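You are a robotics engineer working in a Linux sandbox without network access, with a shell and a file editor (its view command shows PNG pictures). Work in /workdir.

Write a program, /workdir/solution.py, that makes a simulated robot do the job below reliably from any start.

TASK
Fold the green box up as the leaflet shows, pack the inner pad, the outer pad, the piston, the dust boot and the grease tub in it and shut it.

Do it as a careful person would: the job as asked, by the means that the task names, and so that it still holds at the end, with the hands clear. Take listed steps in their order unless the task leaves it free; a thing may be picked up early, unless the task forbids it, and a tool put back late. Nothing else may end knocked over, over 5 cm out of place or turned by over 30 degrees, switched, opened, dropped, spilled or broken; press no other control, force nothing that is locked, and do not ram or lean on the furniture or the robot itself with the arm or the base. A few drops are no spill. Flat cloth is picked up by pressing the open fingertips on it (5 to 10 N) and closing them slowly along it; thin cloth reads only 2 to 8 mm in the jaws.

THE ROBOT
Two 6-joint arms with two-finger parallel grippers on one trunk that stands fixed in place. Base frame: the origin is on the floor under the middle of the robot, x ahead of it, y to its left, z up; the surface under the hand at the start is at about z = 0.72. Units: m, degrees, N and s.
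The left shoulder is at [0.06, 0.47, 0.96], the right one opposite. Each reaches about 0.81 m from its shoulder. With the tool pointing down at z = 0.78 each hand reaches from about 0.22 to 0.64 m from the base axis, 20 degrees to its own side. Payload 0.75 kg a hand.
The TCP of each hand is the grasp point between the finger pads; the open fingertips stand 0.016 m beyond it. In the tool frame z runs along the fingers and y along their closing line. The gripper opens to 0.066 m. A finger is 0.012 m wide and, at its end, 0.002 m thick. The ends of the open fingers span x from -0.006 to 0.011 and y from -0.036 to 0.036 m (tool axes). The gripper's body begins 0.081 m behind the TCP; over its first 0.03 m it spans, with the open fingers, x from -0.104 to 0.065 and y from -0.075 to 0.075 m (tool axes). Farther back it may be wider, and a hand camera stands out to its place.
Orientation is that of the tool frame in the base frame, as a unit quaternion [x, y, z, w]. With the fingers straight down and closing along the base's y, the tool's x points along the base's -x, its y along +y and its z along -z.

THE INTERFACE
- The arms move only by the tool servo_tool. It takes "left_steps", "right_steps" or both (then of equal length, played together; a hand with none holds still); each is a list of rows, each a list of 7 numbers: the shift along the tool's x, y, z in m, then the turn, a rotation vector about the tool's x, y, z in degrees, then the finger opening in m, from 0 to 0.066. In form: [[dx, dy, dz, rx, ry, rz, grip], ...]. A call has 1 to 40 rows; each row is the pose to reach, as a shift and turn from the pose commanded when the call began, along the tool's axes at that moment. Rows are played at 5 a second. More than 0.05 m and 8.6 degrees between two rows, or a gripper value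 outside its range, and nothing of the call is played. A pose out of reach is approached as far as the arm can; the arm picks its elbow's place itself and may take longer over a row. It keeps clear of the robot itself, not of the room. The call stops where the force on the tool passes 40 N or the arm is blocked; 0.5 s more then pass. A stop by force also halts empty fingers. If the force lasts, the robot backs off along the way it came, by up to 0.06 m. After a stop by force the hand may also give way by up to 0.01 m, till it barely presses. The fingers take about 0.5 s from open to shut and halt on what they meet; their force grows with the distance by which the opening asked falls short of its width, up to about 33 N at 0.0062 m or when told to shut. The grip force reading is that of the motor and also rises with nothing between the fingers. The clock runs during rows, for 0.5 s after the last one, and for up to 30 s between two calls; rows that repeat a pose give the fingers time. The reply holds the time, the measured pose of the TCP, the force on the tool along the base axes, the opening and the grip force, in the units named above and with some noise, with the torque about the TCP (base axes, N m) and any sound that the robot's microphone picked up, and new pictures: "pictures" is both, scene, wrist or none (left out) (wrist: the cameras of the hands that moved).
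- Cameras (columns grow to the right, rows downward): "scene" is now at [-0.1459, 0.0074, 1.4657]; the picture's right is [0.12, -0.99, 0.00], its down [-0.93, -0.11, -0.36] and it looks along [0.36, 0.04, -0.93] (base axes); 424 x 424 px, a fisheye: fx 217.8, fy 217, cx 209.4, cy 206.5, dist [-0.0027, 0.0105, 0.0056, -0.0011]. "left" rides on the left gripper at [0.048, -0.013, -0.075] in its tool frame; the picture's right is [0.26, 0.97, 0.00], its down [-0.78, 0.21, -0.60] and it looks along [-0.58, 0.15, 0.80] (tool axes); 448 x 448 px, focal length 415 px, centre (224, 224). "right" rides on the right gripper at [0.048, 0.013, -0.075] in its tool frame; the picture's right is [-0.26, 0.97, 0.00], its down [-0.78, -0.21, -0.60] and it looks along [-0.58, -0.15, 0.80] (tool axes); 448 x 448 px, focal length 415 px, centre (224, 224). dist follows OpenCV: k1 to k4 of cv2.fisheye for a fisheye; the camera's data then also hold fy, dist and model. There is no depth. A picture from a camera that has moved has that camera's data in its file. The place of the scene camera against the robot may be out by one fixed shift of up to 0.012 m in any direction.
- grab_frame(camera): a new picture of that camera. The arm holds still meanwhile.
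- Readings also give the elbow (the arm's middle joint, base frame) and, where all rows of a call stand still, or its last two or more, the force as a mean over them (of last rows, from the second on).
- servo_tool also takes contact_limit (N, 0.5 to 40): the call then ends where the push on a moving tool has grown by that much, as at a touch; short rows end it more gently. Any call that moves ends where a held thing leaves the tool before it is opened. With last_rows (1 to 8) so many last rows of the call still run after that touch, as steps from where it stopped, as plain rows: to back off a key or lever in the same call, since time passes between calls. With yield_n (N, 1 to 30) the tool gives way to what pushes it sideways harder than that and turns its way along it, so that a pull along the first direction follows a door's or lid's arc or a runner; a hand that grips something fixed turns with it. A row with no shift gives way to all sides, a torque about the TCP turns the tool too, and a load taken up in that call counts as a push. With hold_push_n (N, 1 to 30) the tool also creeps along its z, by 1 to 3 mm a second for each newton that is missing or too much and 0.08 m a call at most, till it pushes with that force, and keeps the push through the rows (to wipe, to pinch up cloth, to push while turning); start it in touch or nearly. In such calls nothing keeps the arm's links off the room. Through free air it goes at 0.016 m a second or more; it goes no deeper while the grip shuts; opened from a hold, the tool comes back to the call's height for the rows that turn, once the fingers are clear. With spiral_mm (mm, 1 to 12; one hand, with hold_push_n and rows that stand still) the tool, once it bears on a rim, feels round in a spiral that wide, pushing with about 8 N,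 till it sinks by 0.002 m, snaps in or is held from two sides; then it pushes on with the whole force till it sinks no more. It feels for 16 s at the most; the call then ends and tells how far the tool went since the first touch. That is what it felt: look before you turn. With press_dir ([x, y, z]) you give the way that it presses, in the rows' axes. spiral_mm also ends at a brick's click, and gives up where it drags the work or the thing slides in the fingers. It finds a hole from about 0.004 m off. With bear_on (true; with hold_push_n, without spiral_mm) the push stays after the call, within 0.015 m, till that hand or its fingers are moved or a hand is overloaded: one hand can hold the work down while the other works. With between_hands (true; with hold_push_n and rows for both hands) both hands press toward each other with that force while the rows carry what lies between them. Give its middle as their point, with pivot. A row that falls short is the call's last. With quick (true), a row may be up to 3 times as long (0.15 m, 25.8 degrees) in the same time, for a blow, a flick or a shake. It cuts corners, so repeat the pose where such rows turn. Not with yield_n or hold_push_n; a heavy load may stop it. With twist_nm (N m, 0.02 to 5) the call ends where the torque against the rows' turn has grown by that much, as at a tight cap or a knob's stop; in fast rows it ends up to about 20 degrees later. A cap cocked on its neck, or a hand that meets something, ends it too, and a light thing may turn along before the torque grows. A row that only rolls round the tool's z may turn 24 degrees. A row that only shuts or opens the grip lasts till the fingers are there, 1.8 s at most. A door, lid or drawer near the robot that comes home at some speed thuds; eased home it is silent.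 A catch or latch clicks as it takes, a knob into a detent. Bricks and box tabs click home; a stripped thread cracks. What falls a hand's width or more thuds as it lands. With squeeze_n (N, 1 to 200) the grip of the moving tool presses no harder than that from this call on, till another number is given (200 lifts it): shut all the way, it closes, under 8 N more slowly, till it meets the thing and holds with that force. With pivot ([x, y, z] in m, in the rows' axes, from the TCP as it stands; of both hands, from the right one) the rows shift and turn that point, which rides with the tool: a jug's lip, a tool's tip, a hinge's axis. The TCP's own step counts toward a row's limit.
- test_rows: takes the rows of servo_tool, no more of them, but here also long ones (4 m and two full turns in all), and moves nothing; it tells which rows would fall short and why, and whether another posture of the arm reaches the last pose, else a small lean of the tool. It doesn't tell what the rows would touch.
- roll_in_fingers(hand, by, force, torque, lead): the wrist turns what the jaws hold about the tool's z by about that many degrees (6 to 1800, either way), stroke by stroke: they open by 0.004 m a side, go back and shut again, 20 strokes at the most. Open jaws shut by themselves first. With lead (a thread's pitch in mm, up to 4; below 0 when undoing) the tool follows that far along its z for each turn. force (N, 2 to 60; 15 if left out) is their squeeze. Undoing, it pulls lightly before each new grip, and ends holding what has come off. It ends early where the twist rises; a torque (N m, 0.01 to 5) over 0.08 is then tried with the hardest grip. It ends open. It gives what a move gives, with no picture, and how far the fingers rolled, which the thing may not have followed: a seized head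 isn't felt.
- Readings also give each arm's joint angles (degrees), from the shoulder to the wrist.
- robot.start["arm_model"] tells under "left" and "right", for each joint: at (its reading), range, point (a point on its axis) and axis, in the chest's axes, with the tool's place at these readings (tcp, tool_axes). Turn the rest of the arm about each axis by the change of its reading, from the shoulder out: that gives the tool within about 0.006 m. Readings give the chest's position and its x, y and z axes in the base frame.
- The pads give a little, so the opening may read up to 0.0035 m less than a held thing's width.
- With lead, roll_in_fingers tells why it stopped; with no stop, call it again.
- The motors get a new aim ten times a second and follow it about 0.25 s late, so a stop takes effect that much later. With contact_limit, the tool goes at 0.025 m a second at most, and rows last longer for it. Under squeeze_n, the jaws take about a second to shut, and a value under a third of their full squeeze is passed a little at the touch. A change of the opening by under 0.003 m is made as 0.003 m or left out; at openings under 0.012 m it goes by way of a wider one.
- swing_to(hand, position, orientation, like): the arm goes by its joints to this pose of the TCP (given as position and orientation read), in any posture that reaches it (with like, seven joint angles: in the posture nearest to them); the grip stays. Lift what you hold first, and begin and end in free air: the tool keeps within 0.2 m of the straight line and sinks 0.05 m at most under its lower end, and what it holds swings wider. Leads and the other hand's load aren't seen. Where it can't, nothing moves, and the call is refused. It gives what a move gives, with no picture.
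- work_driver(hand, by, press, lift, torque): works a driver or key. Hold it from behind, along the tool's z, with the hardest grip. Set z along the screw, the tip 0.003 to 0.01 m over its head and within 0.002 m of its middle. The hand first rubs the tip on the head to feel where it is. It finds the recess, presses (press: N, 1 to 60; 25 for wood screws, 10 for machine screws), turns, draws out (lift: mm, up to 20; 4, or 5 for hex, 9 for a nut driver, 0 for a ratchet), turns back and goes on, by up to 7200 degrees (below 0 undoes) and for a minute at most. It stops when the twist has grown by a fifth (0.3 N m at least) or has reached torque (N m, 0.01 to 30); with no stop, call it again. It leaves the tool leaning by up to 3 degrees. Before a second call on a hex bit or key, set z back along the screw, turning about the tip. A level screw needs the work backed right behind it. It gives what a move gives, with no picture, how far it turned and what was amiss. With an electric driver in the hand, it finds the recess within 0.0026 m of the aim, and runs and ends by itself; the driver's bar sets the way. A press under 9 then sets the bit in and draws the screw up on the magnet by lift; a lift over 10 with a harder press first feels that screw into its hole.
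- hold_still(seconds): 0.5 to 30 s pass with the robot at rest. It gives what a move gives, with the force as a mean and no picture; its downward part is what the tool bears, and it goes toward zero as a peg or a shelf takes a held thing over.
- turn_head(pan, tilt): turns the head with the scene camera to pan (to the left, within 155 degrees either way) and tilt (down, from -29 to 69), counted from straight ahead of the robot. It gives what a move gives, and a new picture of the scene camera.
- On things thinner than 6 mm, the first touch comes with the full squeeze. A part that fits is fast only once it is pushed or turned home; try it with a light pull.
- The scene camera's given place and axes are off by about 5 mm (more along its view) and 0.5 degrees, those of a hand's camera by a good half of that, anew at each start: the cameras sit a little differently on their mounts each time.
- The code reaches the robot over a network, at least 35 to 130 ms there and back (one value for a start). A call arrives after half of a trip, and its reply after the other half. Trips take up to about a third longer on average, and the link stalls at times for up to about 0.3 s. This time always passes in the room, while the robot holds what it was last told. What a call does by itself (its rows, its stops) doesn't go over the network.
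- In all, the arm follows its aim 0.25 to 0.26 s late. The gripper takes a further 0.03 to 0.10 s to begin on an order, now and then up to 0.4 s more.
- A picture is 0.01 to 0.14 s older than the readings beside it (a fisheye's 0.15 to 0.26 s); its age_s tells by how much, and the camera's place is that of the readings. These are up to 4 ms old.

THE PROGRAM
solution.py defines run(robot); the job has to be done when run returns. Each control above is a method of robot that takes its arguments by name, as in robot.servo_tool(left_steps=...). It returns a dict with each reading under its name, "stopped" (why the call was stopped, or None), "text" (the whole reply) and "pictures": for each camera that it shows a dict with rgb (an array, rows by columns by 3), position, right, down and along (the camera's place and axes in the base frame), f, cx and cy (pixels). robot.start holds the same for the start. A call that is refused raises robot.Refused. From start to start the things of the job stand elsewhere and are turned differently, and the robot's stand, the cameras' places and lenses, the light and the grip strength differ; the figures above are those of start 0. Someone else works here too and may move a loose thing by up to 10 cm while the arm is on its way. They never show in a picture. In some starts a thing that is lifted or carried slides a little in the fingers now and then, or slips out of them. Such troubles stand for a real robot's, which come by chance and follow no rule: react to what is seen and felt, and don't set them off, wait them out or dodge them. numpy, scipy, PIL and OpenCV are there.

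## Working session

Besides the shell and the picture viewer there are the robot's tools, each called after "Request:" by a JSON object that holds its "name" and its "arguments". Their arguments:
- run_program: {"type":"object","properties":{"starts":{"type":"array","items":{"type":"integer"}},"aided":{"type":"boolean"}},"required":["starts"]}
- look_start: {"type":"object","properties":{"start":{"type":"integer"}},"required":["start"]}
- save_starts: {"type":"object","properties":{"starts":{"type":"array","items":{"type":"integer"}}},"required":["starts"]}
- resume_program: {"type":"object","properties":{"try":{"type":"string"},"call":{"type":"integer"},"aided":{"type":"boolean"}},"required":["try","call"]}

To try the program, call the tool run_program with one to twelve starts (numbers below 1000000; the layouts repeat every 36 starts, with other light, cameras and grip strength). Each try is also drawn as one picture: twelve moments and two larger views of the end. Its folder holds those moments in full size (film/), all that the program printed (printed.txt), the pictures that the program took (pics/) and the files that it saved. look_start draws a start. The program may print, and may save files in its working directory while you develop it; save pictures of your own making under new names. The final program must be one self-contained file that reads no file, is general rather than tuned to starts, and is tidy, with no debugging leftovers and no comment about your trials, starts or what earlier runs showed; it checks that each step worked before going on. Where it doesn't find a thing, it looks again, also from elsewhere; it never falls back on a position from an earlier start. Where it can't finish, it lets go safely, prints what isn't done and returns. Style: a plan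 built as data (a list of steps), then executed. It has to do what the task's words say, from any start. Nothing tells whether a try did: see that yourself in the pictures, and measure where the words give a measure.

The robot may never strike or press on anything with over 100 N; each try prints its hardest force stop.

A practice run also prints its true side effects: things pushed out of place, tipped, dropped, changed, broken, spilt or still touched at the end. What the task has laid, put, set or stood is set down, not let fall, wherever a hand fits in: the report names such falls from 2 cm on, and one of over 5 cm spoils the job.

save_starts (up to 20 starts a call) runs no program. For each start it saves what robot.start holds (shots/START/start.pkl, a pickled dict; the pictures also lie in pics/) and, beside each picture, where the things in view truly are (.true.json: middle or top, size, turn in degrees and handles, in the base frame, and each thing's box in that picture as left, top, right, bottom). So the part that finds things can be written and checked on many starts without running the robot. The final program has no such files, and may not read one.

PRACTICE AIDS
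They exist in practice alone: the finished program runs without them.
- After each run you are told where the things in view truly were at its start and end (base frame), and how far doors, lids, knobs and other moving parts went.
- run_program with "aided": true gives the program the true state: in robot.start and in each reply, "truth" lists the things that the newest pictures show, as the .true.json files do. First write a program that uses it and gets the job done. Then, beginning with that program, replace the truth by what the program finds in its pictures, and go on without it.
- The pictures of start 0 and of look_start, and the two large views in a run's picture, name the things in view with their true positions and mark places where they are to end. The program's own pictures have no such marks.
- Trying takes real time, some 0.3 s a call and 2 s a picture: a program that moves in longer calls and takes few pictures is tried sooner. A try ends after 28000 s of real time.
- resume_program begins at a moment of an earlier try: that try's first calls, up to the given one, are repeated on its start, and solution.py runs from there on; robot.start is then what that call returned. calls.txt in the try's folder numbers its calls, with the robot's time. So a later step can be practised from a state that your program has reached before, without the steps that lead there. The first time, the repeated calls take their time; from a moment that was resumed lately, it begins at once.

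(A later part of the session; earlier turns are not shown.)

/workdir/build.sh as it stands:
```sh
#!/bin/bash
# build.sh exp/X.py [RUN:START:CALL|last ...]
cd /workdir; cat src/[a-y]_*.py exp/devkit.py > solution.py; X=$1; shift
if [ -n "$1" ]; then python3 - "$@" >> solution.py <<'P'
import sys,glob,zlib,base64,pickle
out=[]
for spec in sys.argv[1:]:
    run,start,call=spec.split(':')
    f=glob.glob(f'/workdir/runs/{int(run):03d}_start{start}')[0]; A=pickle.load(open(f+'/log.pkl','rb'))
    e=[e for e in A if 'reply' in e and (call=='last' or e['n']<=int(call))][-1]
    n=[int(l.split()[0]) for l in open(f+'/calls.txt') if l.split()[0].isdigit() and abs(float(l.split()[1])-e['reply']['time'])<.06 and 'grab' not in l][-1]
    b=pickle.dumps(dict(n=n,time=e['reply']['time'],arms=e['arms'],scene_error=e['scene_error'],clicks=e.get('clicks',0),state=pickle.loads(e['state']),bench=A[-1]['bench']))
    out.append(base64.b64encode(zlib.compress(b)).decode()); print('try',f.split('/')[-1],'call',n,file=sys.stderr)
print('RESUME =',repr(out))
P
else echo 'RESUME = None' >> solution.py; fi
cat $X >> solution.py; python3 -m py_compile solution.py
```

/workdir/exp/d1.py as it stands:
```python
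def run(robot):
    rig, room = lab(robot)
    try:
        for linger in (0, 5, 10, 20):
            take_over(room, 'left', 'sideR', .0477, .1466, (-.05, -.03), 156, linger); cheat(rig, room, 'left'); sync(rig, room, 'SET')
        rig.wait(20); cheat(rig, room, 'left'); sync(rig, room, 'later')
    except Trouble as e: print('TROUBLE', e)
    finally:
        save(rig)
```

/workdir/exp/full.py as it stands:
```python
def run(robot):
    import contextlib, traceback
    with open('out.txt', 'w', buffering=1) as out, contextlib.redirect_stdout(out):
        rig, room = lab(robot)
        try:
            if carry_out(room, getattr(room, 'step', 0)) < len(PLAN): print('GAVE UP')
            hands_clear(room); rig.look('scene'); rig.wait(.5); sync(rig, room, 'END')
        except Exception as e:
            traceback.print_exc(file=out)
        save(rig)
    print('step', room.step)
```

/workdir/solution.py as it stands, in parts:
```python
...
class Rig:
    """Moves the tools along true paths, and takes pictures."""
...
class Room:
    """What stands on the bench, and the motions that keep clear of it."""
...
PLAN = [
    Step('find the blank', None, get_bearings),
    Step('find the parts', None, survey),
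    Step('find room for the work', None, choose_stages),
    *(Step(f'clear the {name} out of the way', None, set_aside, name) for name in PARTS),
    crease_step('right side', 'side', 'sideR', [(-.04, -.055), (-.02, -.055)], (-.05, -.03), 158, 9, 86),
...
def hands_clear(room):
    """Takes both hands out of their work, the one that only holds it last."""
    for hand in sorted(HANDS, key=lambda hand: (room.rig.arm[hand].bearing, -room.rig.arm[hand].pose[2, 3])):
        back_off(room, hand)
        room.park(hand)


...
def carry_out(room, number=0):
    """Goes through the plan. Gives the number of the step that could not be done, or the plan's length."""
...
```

```bash
cd /workdir && sleep 60; cat /tmp/o2.txt | grep -v "^== " | grep -E "stage|pad|piston|boot|tub|: |^[0-9]+ [0-9]" | cut -c1-150; for s in 0 20 17 14 26 5 9; do echo "-- $s"; grep -E "^(inner|outer|piston|dust|grease).* cost" runs/070_start$s/out.txt | cut -c1-120; done
```

```text
-- 0
inner pad right cost 2.84 z [-0.08  0.16 -0.98] [ 0.481 -0.062] -> [ 0.532 -0.26 ] -105
piston right cost 0.46 z [ 0.  0. -1.] [ 0.503 -0.173] -> [ 0.52  -0.392] 0
piston right cost 0.79 z [ 0.  0. -1.] [ 0.481 -0.106] -> [ 0.52  -0.356] -150
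dust boot right cost 0.75 z [ 0.  0. -1.] [ 0.355 -0.13 ] -> [ 0.34  -0.392] -90
grease tub right cost 0.71 z [ 0.  0. -1.] [ 0.384 -0.052] -> [ 0.412 -0.404] -30
inner wall right [ 0.    0.07 -1.  ] cost 0.05 slack 21 gap 53 q [54. 33. 92. -1. 50. 54.]
inner wall right [ 0.    0.57 -0.82] cost 1.47 slack 8 gap 12 q [ 40.  18. 125.  63.  27. -16.]
inner pad right cost 2.82 z [-0.1   0.03 -0.99] [ 0.532 -0.258] -> [ 0.298 -0.024] 1
outer pad right cost 9.03 z [ 0.14  0.14 -0.98] [ 0.578 -0.129] -> [0.308 0.034] -179
piston right cost 1.98 z [ 0.  0. -1.] [ 0.518 -0.356] -> [ 0.41  -0.001] 166
dust boot right cost 3.25 z [ 0.  0. -1.] [ 0.341 -0.393] -> [ 0.382 -0.039] 106
grease tub right cost 6.03 z [ 0.  0. -1.] [ 0.413 -0.402] -> [0.374 0.021] -179
-- 20
inner pad right cost 0.31 z [ 0.  0. -1.] [ 0.437 -0.136] -> [ 0.52  -0.224] -150
outer pad right cost 0.68 z [ 0.  0. -1.] [ 0.3   -0.077] -> [ 0.484 -0.332] -150
dust boot right cost 0.55 z [ 0.  0. -1.] [ 0.287 -0.152] -> [ 0.364 -0.404] -30
grease tub right cost 1.56 z [ 0.17  0.04 -0.98] [ 0.443 -0.044] -> [ 0.532 -0.392] -60
inner wall right [-0.    0.07 -1.  ] cost 0.05 slack 21 gap 54 q [55. 33. 92.  3. 51. 52.]
inner wall right [ 0.    0.57 -0.82] cost 1.76 slack 7 gap 14 q [ 43.  18. 127.  70.  26. -20.]
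inner pad right cost 2.75 z [ 0.05 -0.09 -0.99] [ 0.522 -0.225] -> [ 0.297 -0.024] 179
outer pad right cost 7.24 z [ 0.15  0.09 -0.98] [ 0.484 -0.334] -> [0.309 0.034] -1
piston right cost 2.03 z [ 0.23  0.41 -0.88] [ 0.573 -0.109] -> [ 0.409 -0.004] -61
piston right cost 2.03 z [ 0.45  0.12 -0.88] [ 0.575 -0.108] -> [ 0.409 -0.004] -16
dust boot right cost 3.30 z [ 0.  0. -1.] [ 0.362 -0.405] -> [ 0.381 -0.042] 29
grease tub right cost 4.27 z [ 0.3  -0.17 -0.94] [ 0.529 -0.392] -> [0.375 0.026] 44
-- 17
inner pad right cost 0.81 z [ 0.  0. -1.] [ 0.27  -0.043] -> [ 0.544 -0.284] -135
outer pad right cost 0.68 z [ 0.  0. -1.] [ 0.414 -0.129] -> [ 0.568 -0.368] -135
piston right cost 1.14 z [-0.12 -0.12 -0.98] [ 0.251 -0.159] -> [ 0.328 -0.38 ] -30
grease tub right cost 0.53 z [ 0.  0. -1.] [ 0.503 -0.146] -> [ 0.46  -0.392] -60
inner wall right [ 0.    0.07 -1.  ] cost 0.05 slack 21 gap 49 q [58. 32. 93.  2. 51. 59.]
inner wall right [ 0.01  0.57 -0.82] cost 1.68 slack 7 gap 12 q [ 46.  17. 129.  71.  23. -15.]
inner pad right cost 2.75 z [ 0.07 -0.07 -0.99] [ 0.542 -0.285] -> [ 0.296 -0.024] 180
outer pad right cost 7.40 z [ 0.12  0.12 -0.98] [ 0.571 -0.367] -> [0.307 0.034] 0
piston right cost 1.69 z [ 0.  0. -1.] [ 0.326 -0.38 ] -> [ 0.408 -0.002] 165
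dust boot right cost 3.82 z [ 0.15  0.09 -0.98] [ 0.587 -0.189] -> [ 0.38 -0.04] 60
grease tub right cost 5.72 z [ 0.  0. -1.] [ 0.533 -0.204] -> [0.373 0.02 ] -75
-- 14
inner pad right cost 0.71 z [ 0.  0. -1.] [ 0.295 -0.032] -> [ 0.532 -0.236] 60
outer pad right cost 0.59 z [ 0.  0. -1.] [ 0.275 -0.141] -> [ 0.34 -0.38] 150
piston right cost 0.55 z [ 0.  0. -1.] [ 0.383 -0.098] -> [ 0.52  -0.332] -30
dust boot right cost 1.15 z [ 0.  0. -1.] [ 0.514 -0.141] -> [ 0.556 -0.404] 150
grease tub right cost 2.39 z [ 0.17  0.3  -0.94] [ 0.512 -0.047] -> [ 0.472 -0.392] 60
inner wall right [-0.    0.07 -1.  ] cost 0.05 slack 24 gap 55 q [54. 31. 96.  3. 51. 50.]
inner wall right [ 0.    0.57 -0.82] cost 1.26 slack 11 gap 11 q [ 40.  17. 129.  70.  28. -24.]
inner pad right cost 2.76 z [ 0.09 -0.05 -0.99] [ 0.531 -0.236] -> [ 0.298 -0.022] 0
outer pad right cost 4.69 z [ 0.  0. -1.] [ 0.34  -0.379] -> [0.309 0.036] 0
piston right cost 1.94 z [ 0.  0. -1.] [ 0.518 -0.333] -> [0.41 0.  ] 165
dust boot right cost 1.46 z [ 0.  0. -1.] [ 0.556 -0.402] -> [ 0.382 -0.038] 15
grease tub right cost 5.80 z [ 0.  0. -1.] [ 0.473 -0.392] -> [0.379 0.022] -45
-- 26
inner pad right cost 0.13 z [ 0.  0. -1.] [ 0.276 -0.202] -> [ 0.28  -0.236] 0
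outer pad right cost 0.15 z [ 0.  0. -1.] [ 0.416 -0.193] -> [ 0.448 -0.248] 180
dust boot right cost 0.43 z [ 0.  0. -1.] [ 0.509 -0.151] -> [ 0.544 -0.272] 120
grease tub right cost 3.32 z [ 0.5   0.29 -0.82] [ 0.581 -0.075] -> [ 0.568 -0.344] -90
inner wall right [ 0.    0.07 -1.  ] cost 0.05 slack 23 gap 55 q [53. 31. 95.  6. 50. 53.]
inner wall right [ 0.    0.57 -0.82] cost 0.88 slack 11 gap 17 q [ 38.  17. 128.  73.  27. -21.]
inner pad right cost 2.16 z [ 0.  0. -1.] [ 0.277 -0.237] -> [ 0.297 -0.025] -1
outer pad right cost 7.85 z [-0.17  0.   -0.98] [ 0.448 -0.249] -> [0.308 0.033] 179
outer pad right cost 7.55 z [-0.17 -0.02 -0.98] [ 0.489 -0.219] -> [0.31  0.036] 180
piston right cost 1.51 z [ 0.24  0.24 -0.94] [ 0.591 -0.172] -> [ 0.411 -0.   ] -45
dust boot right cost 1.55 z [ 0.  0. -1.] [ 0.541 -0.273] -> [ 0.382 -0.038] 45
grease tub right cost 4.77 z [ 0.09 -0.33 -0.94] [ 0.57  -0.344] -> [0.376 0.03 ] 90
-- 5
inner pad right cost 0.69 z [ 0.  0. -1.] [ 0.305 -0.024] -> [ 0.532 -0.236] 60
outer pad right cost 1.15 z [ 0.  0. -1.] [ 0.422 -0.044] -> [ 0.508 -0.368] -135
piston right cost 1.11 z [-0.12 -0.12 -0.98] [ 0.246 -0.165] -> [ 0.316 -0.368] -30
dust boot right cost 0.64 z [ 0.  0. -1.] [ 0.386 -0.121] -> [ 0.4   -0.392] -30
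inner wall right [ 0.    0.07 -1.  ] cost 0.05 slack 22 gap 56 q [55. 33. 93.  1. 50. 53.]
inner wall right [ 0.01  0.57 -0.82] cost 1.69 slack 7 gap 13 q [ 42.  18. 127.  69.  25. -20.]
inner pad right cost 2.76 z [ 0.09 -0.05 -0.99] [ 0.534 -0.236] -> [ 0.299 -0.023] 0
outer pad right cost 7.96 z [-0.2  -0.05 -0.98] [ 0.507 -0.369] -> [0.31  0.035] 180
outer pad right cost 9.25 z [ 0.31  0.18 -0.93] [ 0.598 -0.325] -> [0.308 0.036] 0
piston right cost 2.25 z [ 0.  0. -1.] [ 0.316 -0.368] -> [0.409 0.   ] 150
dust boot right cost 2.56 z [ 0.  0. -1.] [ 0.398 -0.392] -> [ 0.381 -0.038] 45
grease tub right cost 5.03 z [ 0.47 -0.   -0.88] [ 0.603 -0.17 ] -> [0.378 0.034] 15
-- 9
inner pad right cost 0.55 z [ 0.  0. -1.] [ 0.372 -0.1  ] -> [ 0.544 -0.284] 45
outer pad right cost 0.56 z [ 0.  0. -1.] [ 0.522 -0.175] -> [ 0.568 -0.368] 45
piston right cost 0.64 z [ 0.  0. -1.] [ 0.288 -0.115] -> [ 0.412 -0.392] 0
dust boot left cost 2.95 z [ 0.33 -0.09 -0.94] [0.559 0.1  ] -> [0.604 0.472] -60
grease tub right cost 2.86 z [ 0.41  0.23 -0.88] [ 0.547 -0.057] -> [ 0.316 -0.368] 150
inner wall right [ 0.    0.07 -1.  ] cost 0.05 slack 22 gap 55 q [55. 32. 93.  4. 52. 57.]
inner wall right [ 0.01  0.57 -0.82] cost 1.40 slack 8 gap 16 q [ 42.  17. 128.  70.  26. -15.]
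inner pad right cost 2.10 z [ 0.  0. -1.] [ 0.545 -0.283] -> [ 0.298 -0.024] 0
outer pad right cost 7.32 z [ 0.12  0.12 -0.98] [ 0.571 -0.365] -> [0.309 0.034] 180
piston right cost 0.82 z [-0.09 -0.15 -0.98] [ 0.411 -0.391] -> [ 0.41  -0.003] 135
dust boot left cost 4.21 z [-0.   -0.17 -0.98] [0.601 0.475] -> [ 0.378 -0.037] -30
grease tub right cost 5.42 z [ 0.  0. -1.] [ 0.314 -0.368] -> [0.375 0.019] -60
```

```bash
cd /workdir && cat src/k_shift.py; sleep 100; cat /tmp/o2.txt | grep -v "^== " | grep -E "stage|pad|piston|boot|tub|: |^[0-9]+ [0-9]" | cut -c1-150; pgrep -fa d1.py
```

```text
# ---------------------------------------------------------------- holding and shifting the box with shut fingertips

def leaning(hand, point, leans=(0, 12, 22, 32), rolls=range(0, 360, 45), away=None):
    """Ways to point the tool down at a point, leaning toward its shoulder or another way, as (cost, z, y)."""
    away = unit((SHOULDER[hand] - point) * (1, 1, 0)) if away is None else away
    for lean in leans:
        R = turn(np.cross(EZ, away), lean)
        for roll in rolls:
            yield lean / 30, R @ -EZ, R @ turn(EZ, roll) @ away


SLIDE_SPOTS = {'left': (('lid', .18), ('back', .1), ('floor', .04)), 'right': (('inner', -.15), ('front', -.1), ('floor', -.04), ('floor', -.01), ('floor', .02))}


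def slide_once(room, goal, press):
    """Slides the box toward a pose, with a fingertip of each hand on it. Tells whether the hands found a way to."""
    rig, start, spots, axes = room.rig, room.box, {}, {}
    flat = [name for name, T in panel_frames(room.angles).items() if T[2, 2] > .999]
    path = [(blend(start, goal, s), height) for s, height in ((0, .07), (0, CARD), (.5, CARD), (1, CARD), (1, .07))]
    for hand in HANDS:
        room.park(hand)
    for hand in ('right', 'left'):
        options = []
        for k, (panel, y) in enumerate(SLIDE_SPOTS[hand]):
            for x in (0, .05, -.05) if panel in flat else ():
                for cost, z, closing in leaning(hand, apply(path[2][0], (x, y, CARD))):
                    stroke = [Way(tool_pose(apply(box, (x, y, height)), z, closing), 0., -EZ * press, box=box) for box, height in path]
                    options.append((cost + .4 * k + abs(x) * 4, stroke))
        stroke = room.choose(hand, options, flat)[1]
        if stroke is None:
            print('no way to slide', hand)  # DEV
            return False
        room.travel(hand, stroke[0].pose, 0.)
        spots[hand], axes[hand] = apply(inv(start) @ stroke[1].pose, TIP), stroke[0].pose[:3, :3]
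    confirm(room)
    pull = {h: .5 * press * unit(apply(goal, spot) - apply(start, spot) + 1e-6) for h, spot in spots.items()}

    def go(rows):
        """Each row is the share of the way, the fingertips' height, and how far they press down and pull along."""
        tracks = {}
        for hand, R in axes.items():
            joints = [rig.arm[hand].goal]
            for s, height, _, _ in rows:
                joints.append(rig.arm[hand].joints(frame(R, apply(blend(start, goal, s), spots[hand]) + EZ * height - R @ TIP), joints[-1]))
            tracks[hand] = rig.track(hand, joints[1:], 0., [pull[hand] * along - EZ * press * down for _, _, down, along in rows])
        return rig.send(tracks)

    count = int(max(np.linalg.norm(apply(goal, p) - apply(start, p)) for p in spots.values()) / .01) + 2
    slid = go([(0, height, 0, 0) for height in (.045, .02, .01, .005, 0)] + [(0, 0, 1, 0)] * 2 + [(s, 0, 1, 1) for s in np.linspace(0, 1, count)])
    for _ in range(3):
        misses = {h: (apply(arm.aim, TIP) - apply(arm.pose, TIP)) * (1, 1, 0) for h, arm in rig.arm.items()}
        print('slide', {h: (m[:2] * 1000).round().tolist() for h, m in misses.items()})  # DEV
        if not slid or max(map(np.linalg.norm, misses.values())) < .002:
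            break
        for hand, miss in misses.items():
            pull[hand] += 600 * miss * min(1, .008 / (np.linalg.norm(miss) + 1e-9))
        slid = go([(1, 0, 1, 1)] * 2)
    room.box = min((blend(start, goal, s) for s in np.linspace(0, 1, 41)),
                   key=lambda box: sum(np.linalg.norm(apply(box, spots[h]) - apply(arm.pose, TIP)) for h, arm in rig.arm.items()))
    if not (slid and go([(1, 0, 1, 0), (1, 0, .4, 0), (1, .01, 0, 0), (1, .035, 0, 0), (1, .07, 0, 0)])):
        for hand in HANDS:
            back_off(room, hand)
    return True


def slide(room, stage, within):
    """Brings the box to a stage if it is not within reach of that, and measures where it has got to."""
    goal = room.stages[stage]
    for limit, press in ((within, 10.5), (.005, 9), (.008, 9), (.012, 7.5)):
        if gap_between(room.box, goal) < limit or not slide_once(room, goal, press):
            return
        room.park('right')
        inspect(room, 'left', near=('lid',) if stage == 'wings' else ('floor',))
    if gap_between(room.box, goal) > .02:
        raise Trouble('the box does not get to its place')


def finger_end(depth):
    """The corners of the last stretch of the finger at +y, from its tip."""
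    return np.array([(x, y, -up) for up in (0, depth) for x in (-.0049 - .364 * up, .0046 + .25 * up) for y in (.1 * up, .002 + .425 * up)])


def hold_options(room, hand, spots, away, force=17., backing=False, lean=24):
    """Ways to press a flat panel down at one of some spots, with the tool leaning away from the other hand's work.
    With backing, the spot is the foot of a side wall, and the fingers stand where they keep that wall from leaning in."""
    options, away = [], room.box[:3, :3] @ unit(away)
    for k, spot in enumerate(spots):
        point = apply(room.box, (*spot, CARD))
        for cost, z, y in leaning(hand, point, (lean, lean + 7, lean - 7, lean + 14), range(0, 360, 90 if backing else 45), away):
            down = over = tool_pose(point, z, y)
            if backing:
                outward = np.sign(spot[0]) * room.box[:3, 0]
                shut = np.vstack([finger_end(.046 / -z[2]) * (1, s, 1) for s in (1, -1)])
                down = frame(p=-outward * (shut @ down[:3, :3].T @ outward).max()) @ down
                over = frame(p=-outward * .018) @ down
            options.append((.3 * k + abs(cost - lean / 30) + .6 * abs(np.dot(down[:3, 0], away)),
                            [Way(raised(over, .07), 0.), Way(raised(over, .025), 0.), Way(raised(down, .008), 0., step=.012), Way(down, 0., step=.004),
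                             Way(down, 0., -EZ * force, wait=1)]))
    return options


def hold(room, hand, options, held, jobs):
    """Presses the box down in that one of some ways which leaves the other hand most room for its jobs."""
    room.park(OTHER[hand])
    cost, stroke = room.pair(hand, options, held, jobs)
    if stroke is None:
        raise Trouble('no way for both hands')
    print('pair cost %.2f' % cost, hand, stroke[0].pose[:3, 2].round(2))  # DEV
    room.travel(hand, stroke[0].pose, 0.)
    confirm(room)
    room.rig.follow(hand, stroke[1:])


def let_go(room, hand):
    """Ends a hold."""
    arm = room.rig.arm[hand]
    room.park(OTHER[hand])
    room.rig.follow(hand, [Way(arm.aim, arm.grip), Way(raised(arm.aim, .01), arm.grip, step=.006), Way(raised(arm.aim, .07), arm.grip)])
    room.park(hand)


def back_off(room, hand):
    """Takes a hand that is still low up out of its work."""
    arm = room.rig.arm[hand]
    height = apply(arm.pose, TIP)[2] - TABLE
    if height < .065:
        opening = min(WIDE, arm.width + .012) if arm.grip + .001 < arm.width else arm.grip
        room.rig.follow(hand, [Way(arm.aim, opening, wait=3), Way(raised(arm.aim, .08 - height), opening, step=.012)], squeeze_n=200)


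stage side [0.36 0.11] cost 4.5
stage ears [0.417 0.06 ] cost 4.5
stage front [0.376 0.032] cost 6.1
stage wings [ 0.397 -0.067] cost 7.3
stage lid [ 0.368 -0.01 ] cost 5.1
inner pad right cost 3.59 z [ 0.26  0.39 -0.88] [ 0.485 -0.07 ] -> [ 0.556 -0.236] -45
dust boot right cost 3.01 z [ 0.33 -0.09 -0.94] [ 0.52  -0.149] -> [ 0.64  -0.296] 60
grease tub left cost 3.67 z [ 0.5  -0.29 -0.82] [0.543 0.031] -> [0.412 0.508] 60
slide {'left': [0.0, 0.0], 'right': [0.0, 0.0]}
slide {'left': [0.0, 0.0], 'right': [0.0, 0.0]}
slide {'left': [0.0, 0.0], 'right': [0.0, 0.0]}
slide {'left': [0.0, 0.0], 'right': [0.0, 0.0]}
slide {'left': [0.0, 0.0], 'right': [0.0, 0.0]}
inner pad right cost 7.22 z [ 0.3  -0.17 -0.94] [ 0.556 -0.236] -> [ 0.325 -0.024] 180
inner pad right cost 2.96 z [ 0.41 -0.41 -0.82] [ 0.556 -0.236] -> [ 0.532 -0.176] 90
inner pad right cost 2.18 z [ 0.1  -0.   -0.99] [ 0.532 -0.176] -> [ 0.325 -0.028] 0
outer pad left cost 14.50 z [ 0.54 -0.2  -0.81] [0.615 0.07 ] -> [0.328 0.026] 0
outer pad left cost 4.86 z [ 0.5  -0.27 -0.82] [0.615 0.07 ] -> [0.448 0.352] -165
outer pad left cost 5.43 z [ 0.17  0.04 -0.98] [0.448 0.352] -> [0.336 0.03 ] 0
piston right cost 2.89 z [ 0.5   0.29 -0.82] [ 0.598 -0.081] -> [ 0.437 -0.002] -30
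dust boot right cost 4.35 z [ 0.34 -0.   -0.94] [ 0.64  -0.296] -> [ 0.397 -0.028] 45
grease tub left cost 4.86 z [ 0.17 -0.3  -0.94] [0.412 0.508] -> [0.402 0.028] 135
grease tub left cost 1.42 z [ 0.09 -0.33 -0.94] [0.412 0.508] -> [0.412 0.508] 60
26 717.0 229.87332224845886
```

```bash
cd /workdir && cat > src/z_run.py <<'E'
def run(robot):
    room = Room(Rig(robot))
    done = carry_out(room)
    for _ in range(2):
        with suppress(Trouble, robot.Refused):
            hands_clear(room)
            break
    if done < len(PLAN):
        print('Not done:', '; '.join(step.what for step in PLAN[done:]) + '.')
    else:
        print('The box is folded, packed and shut.')
E
./build.sh exp/full.py && tail -15 solution.py | head -5; cat sumry.sh
```

```text
    print(room.rig.robot.n, ' fit %d %.2f' % (fit.count, fit.share), 'moved %.0f %.0f %.1f' % (*d[:2, 3] * 1000, yaw_of(d)), '' if e is None else 'err %.0f %.0f %.1f' % (*e[:2, 3] * 1000, yaw_of(e)),
          ' '.join('%s %.0f(%.0f)%s' % (n, fit.angles[n], A.get(n, -99), '' if n in shown else '?') for n in FOLDS if n in room.unsure), '|',
          ' '.join('%s %.0f(%.0f)' % (n, a, A[n]) for n, a in fit.angles.items() if n in A and n not in room.unsure and abs(a - A[n]) > 3.5))
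RESUME = None
def run(robot):
#!/bin/bash
# sumry.sh RUN : troubles and progress of each start
for d in runs/$(printf %03d $1)_start*; do echo "# $d: $(grep '^==' $d/out.txt | tail -1)"; grep -v '^==\|^[0-9]\|^head\|^slide\|^pair\|^parts\|^calib\|^look\|^put\|^stage\| cost [0-9]\|left the tool' $d/out.txt | cut -c1-${2:-110} | sed 's/(the readings.*//' | uniq -c; done
```

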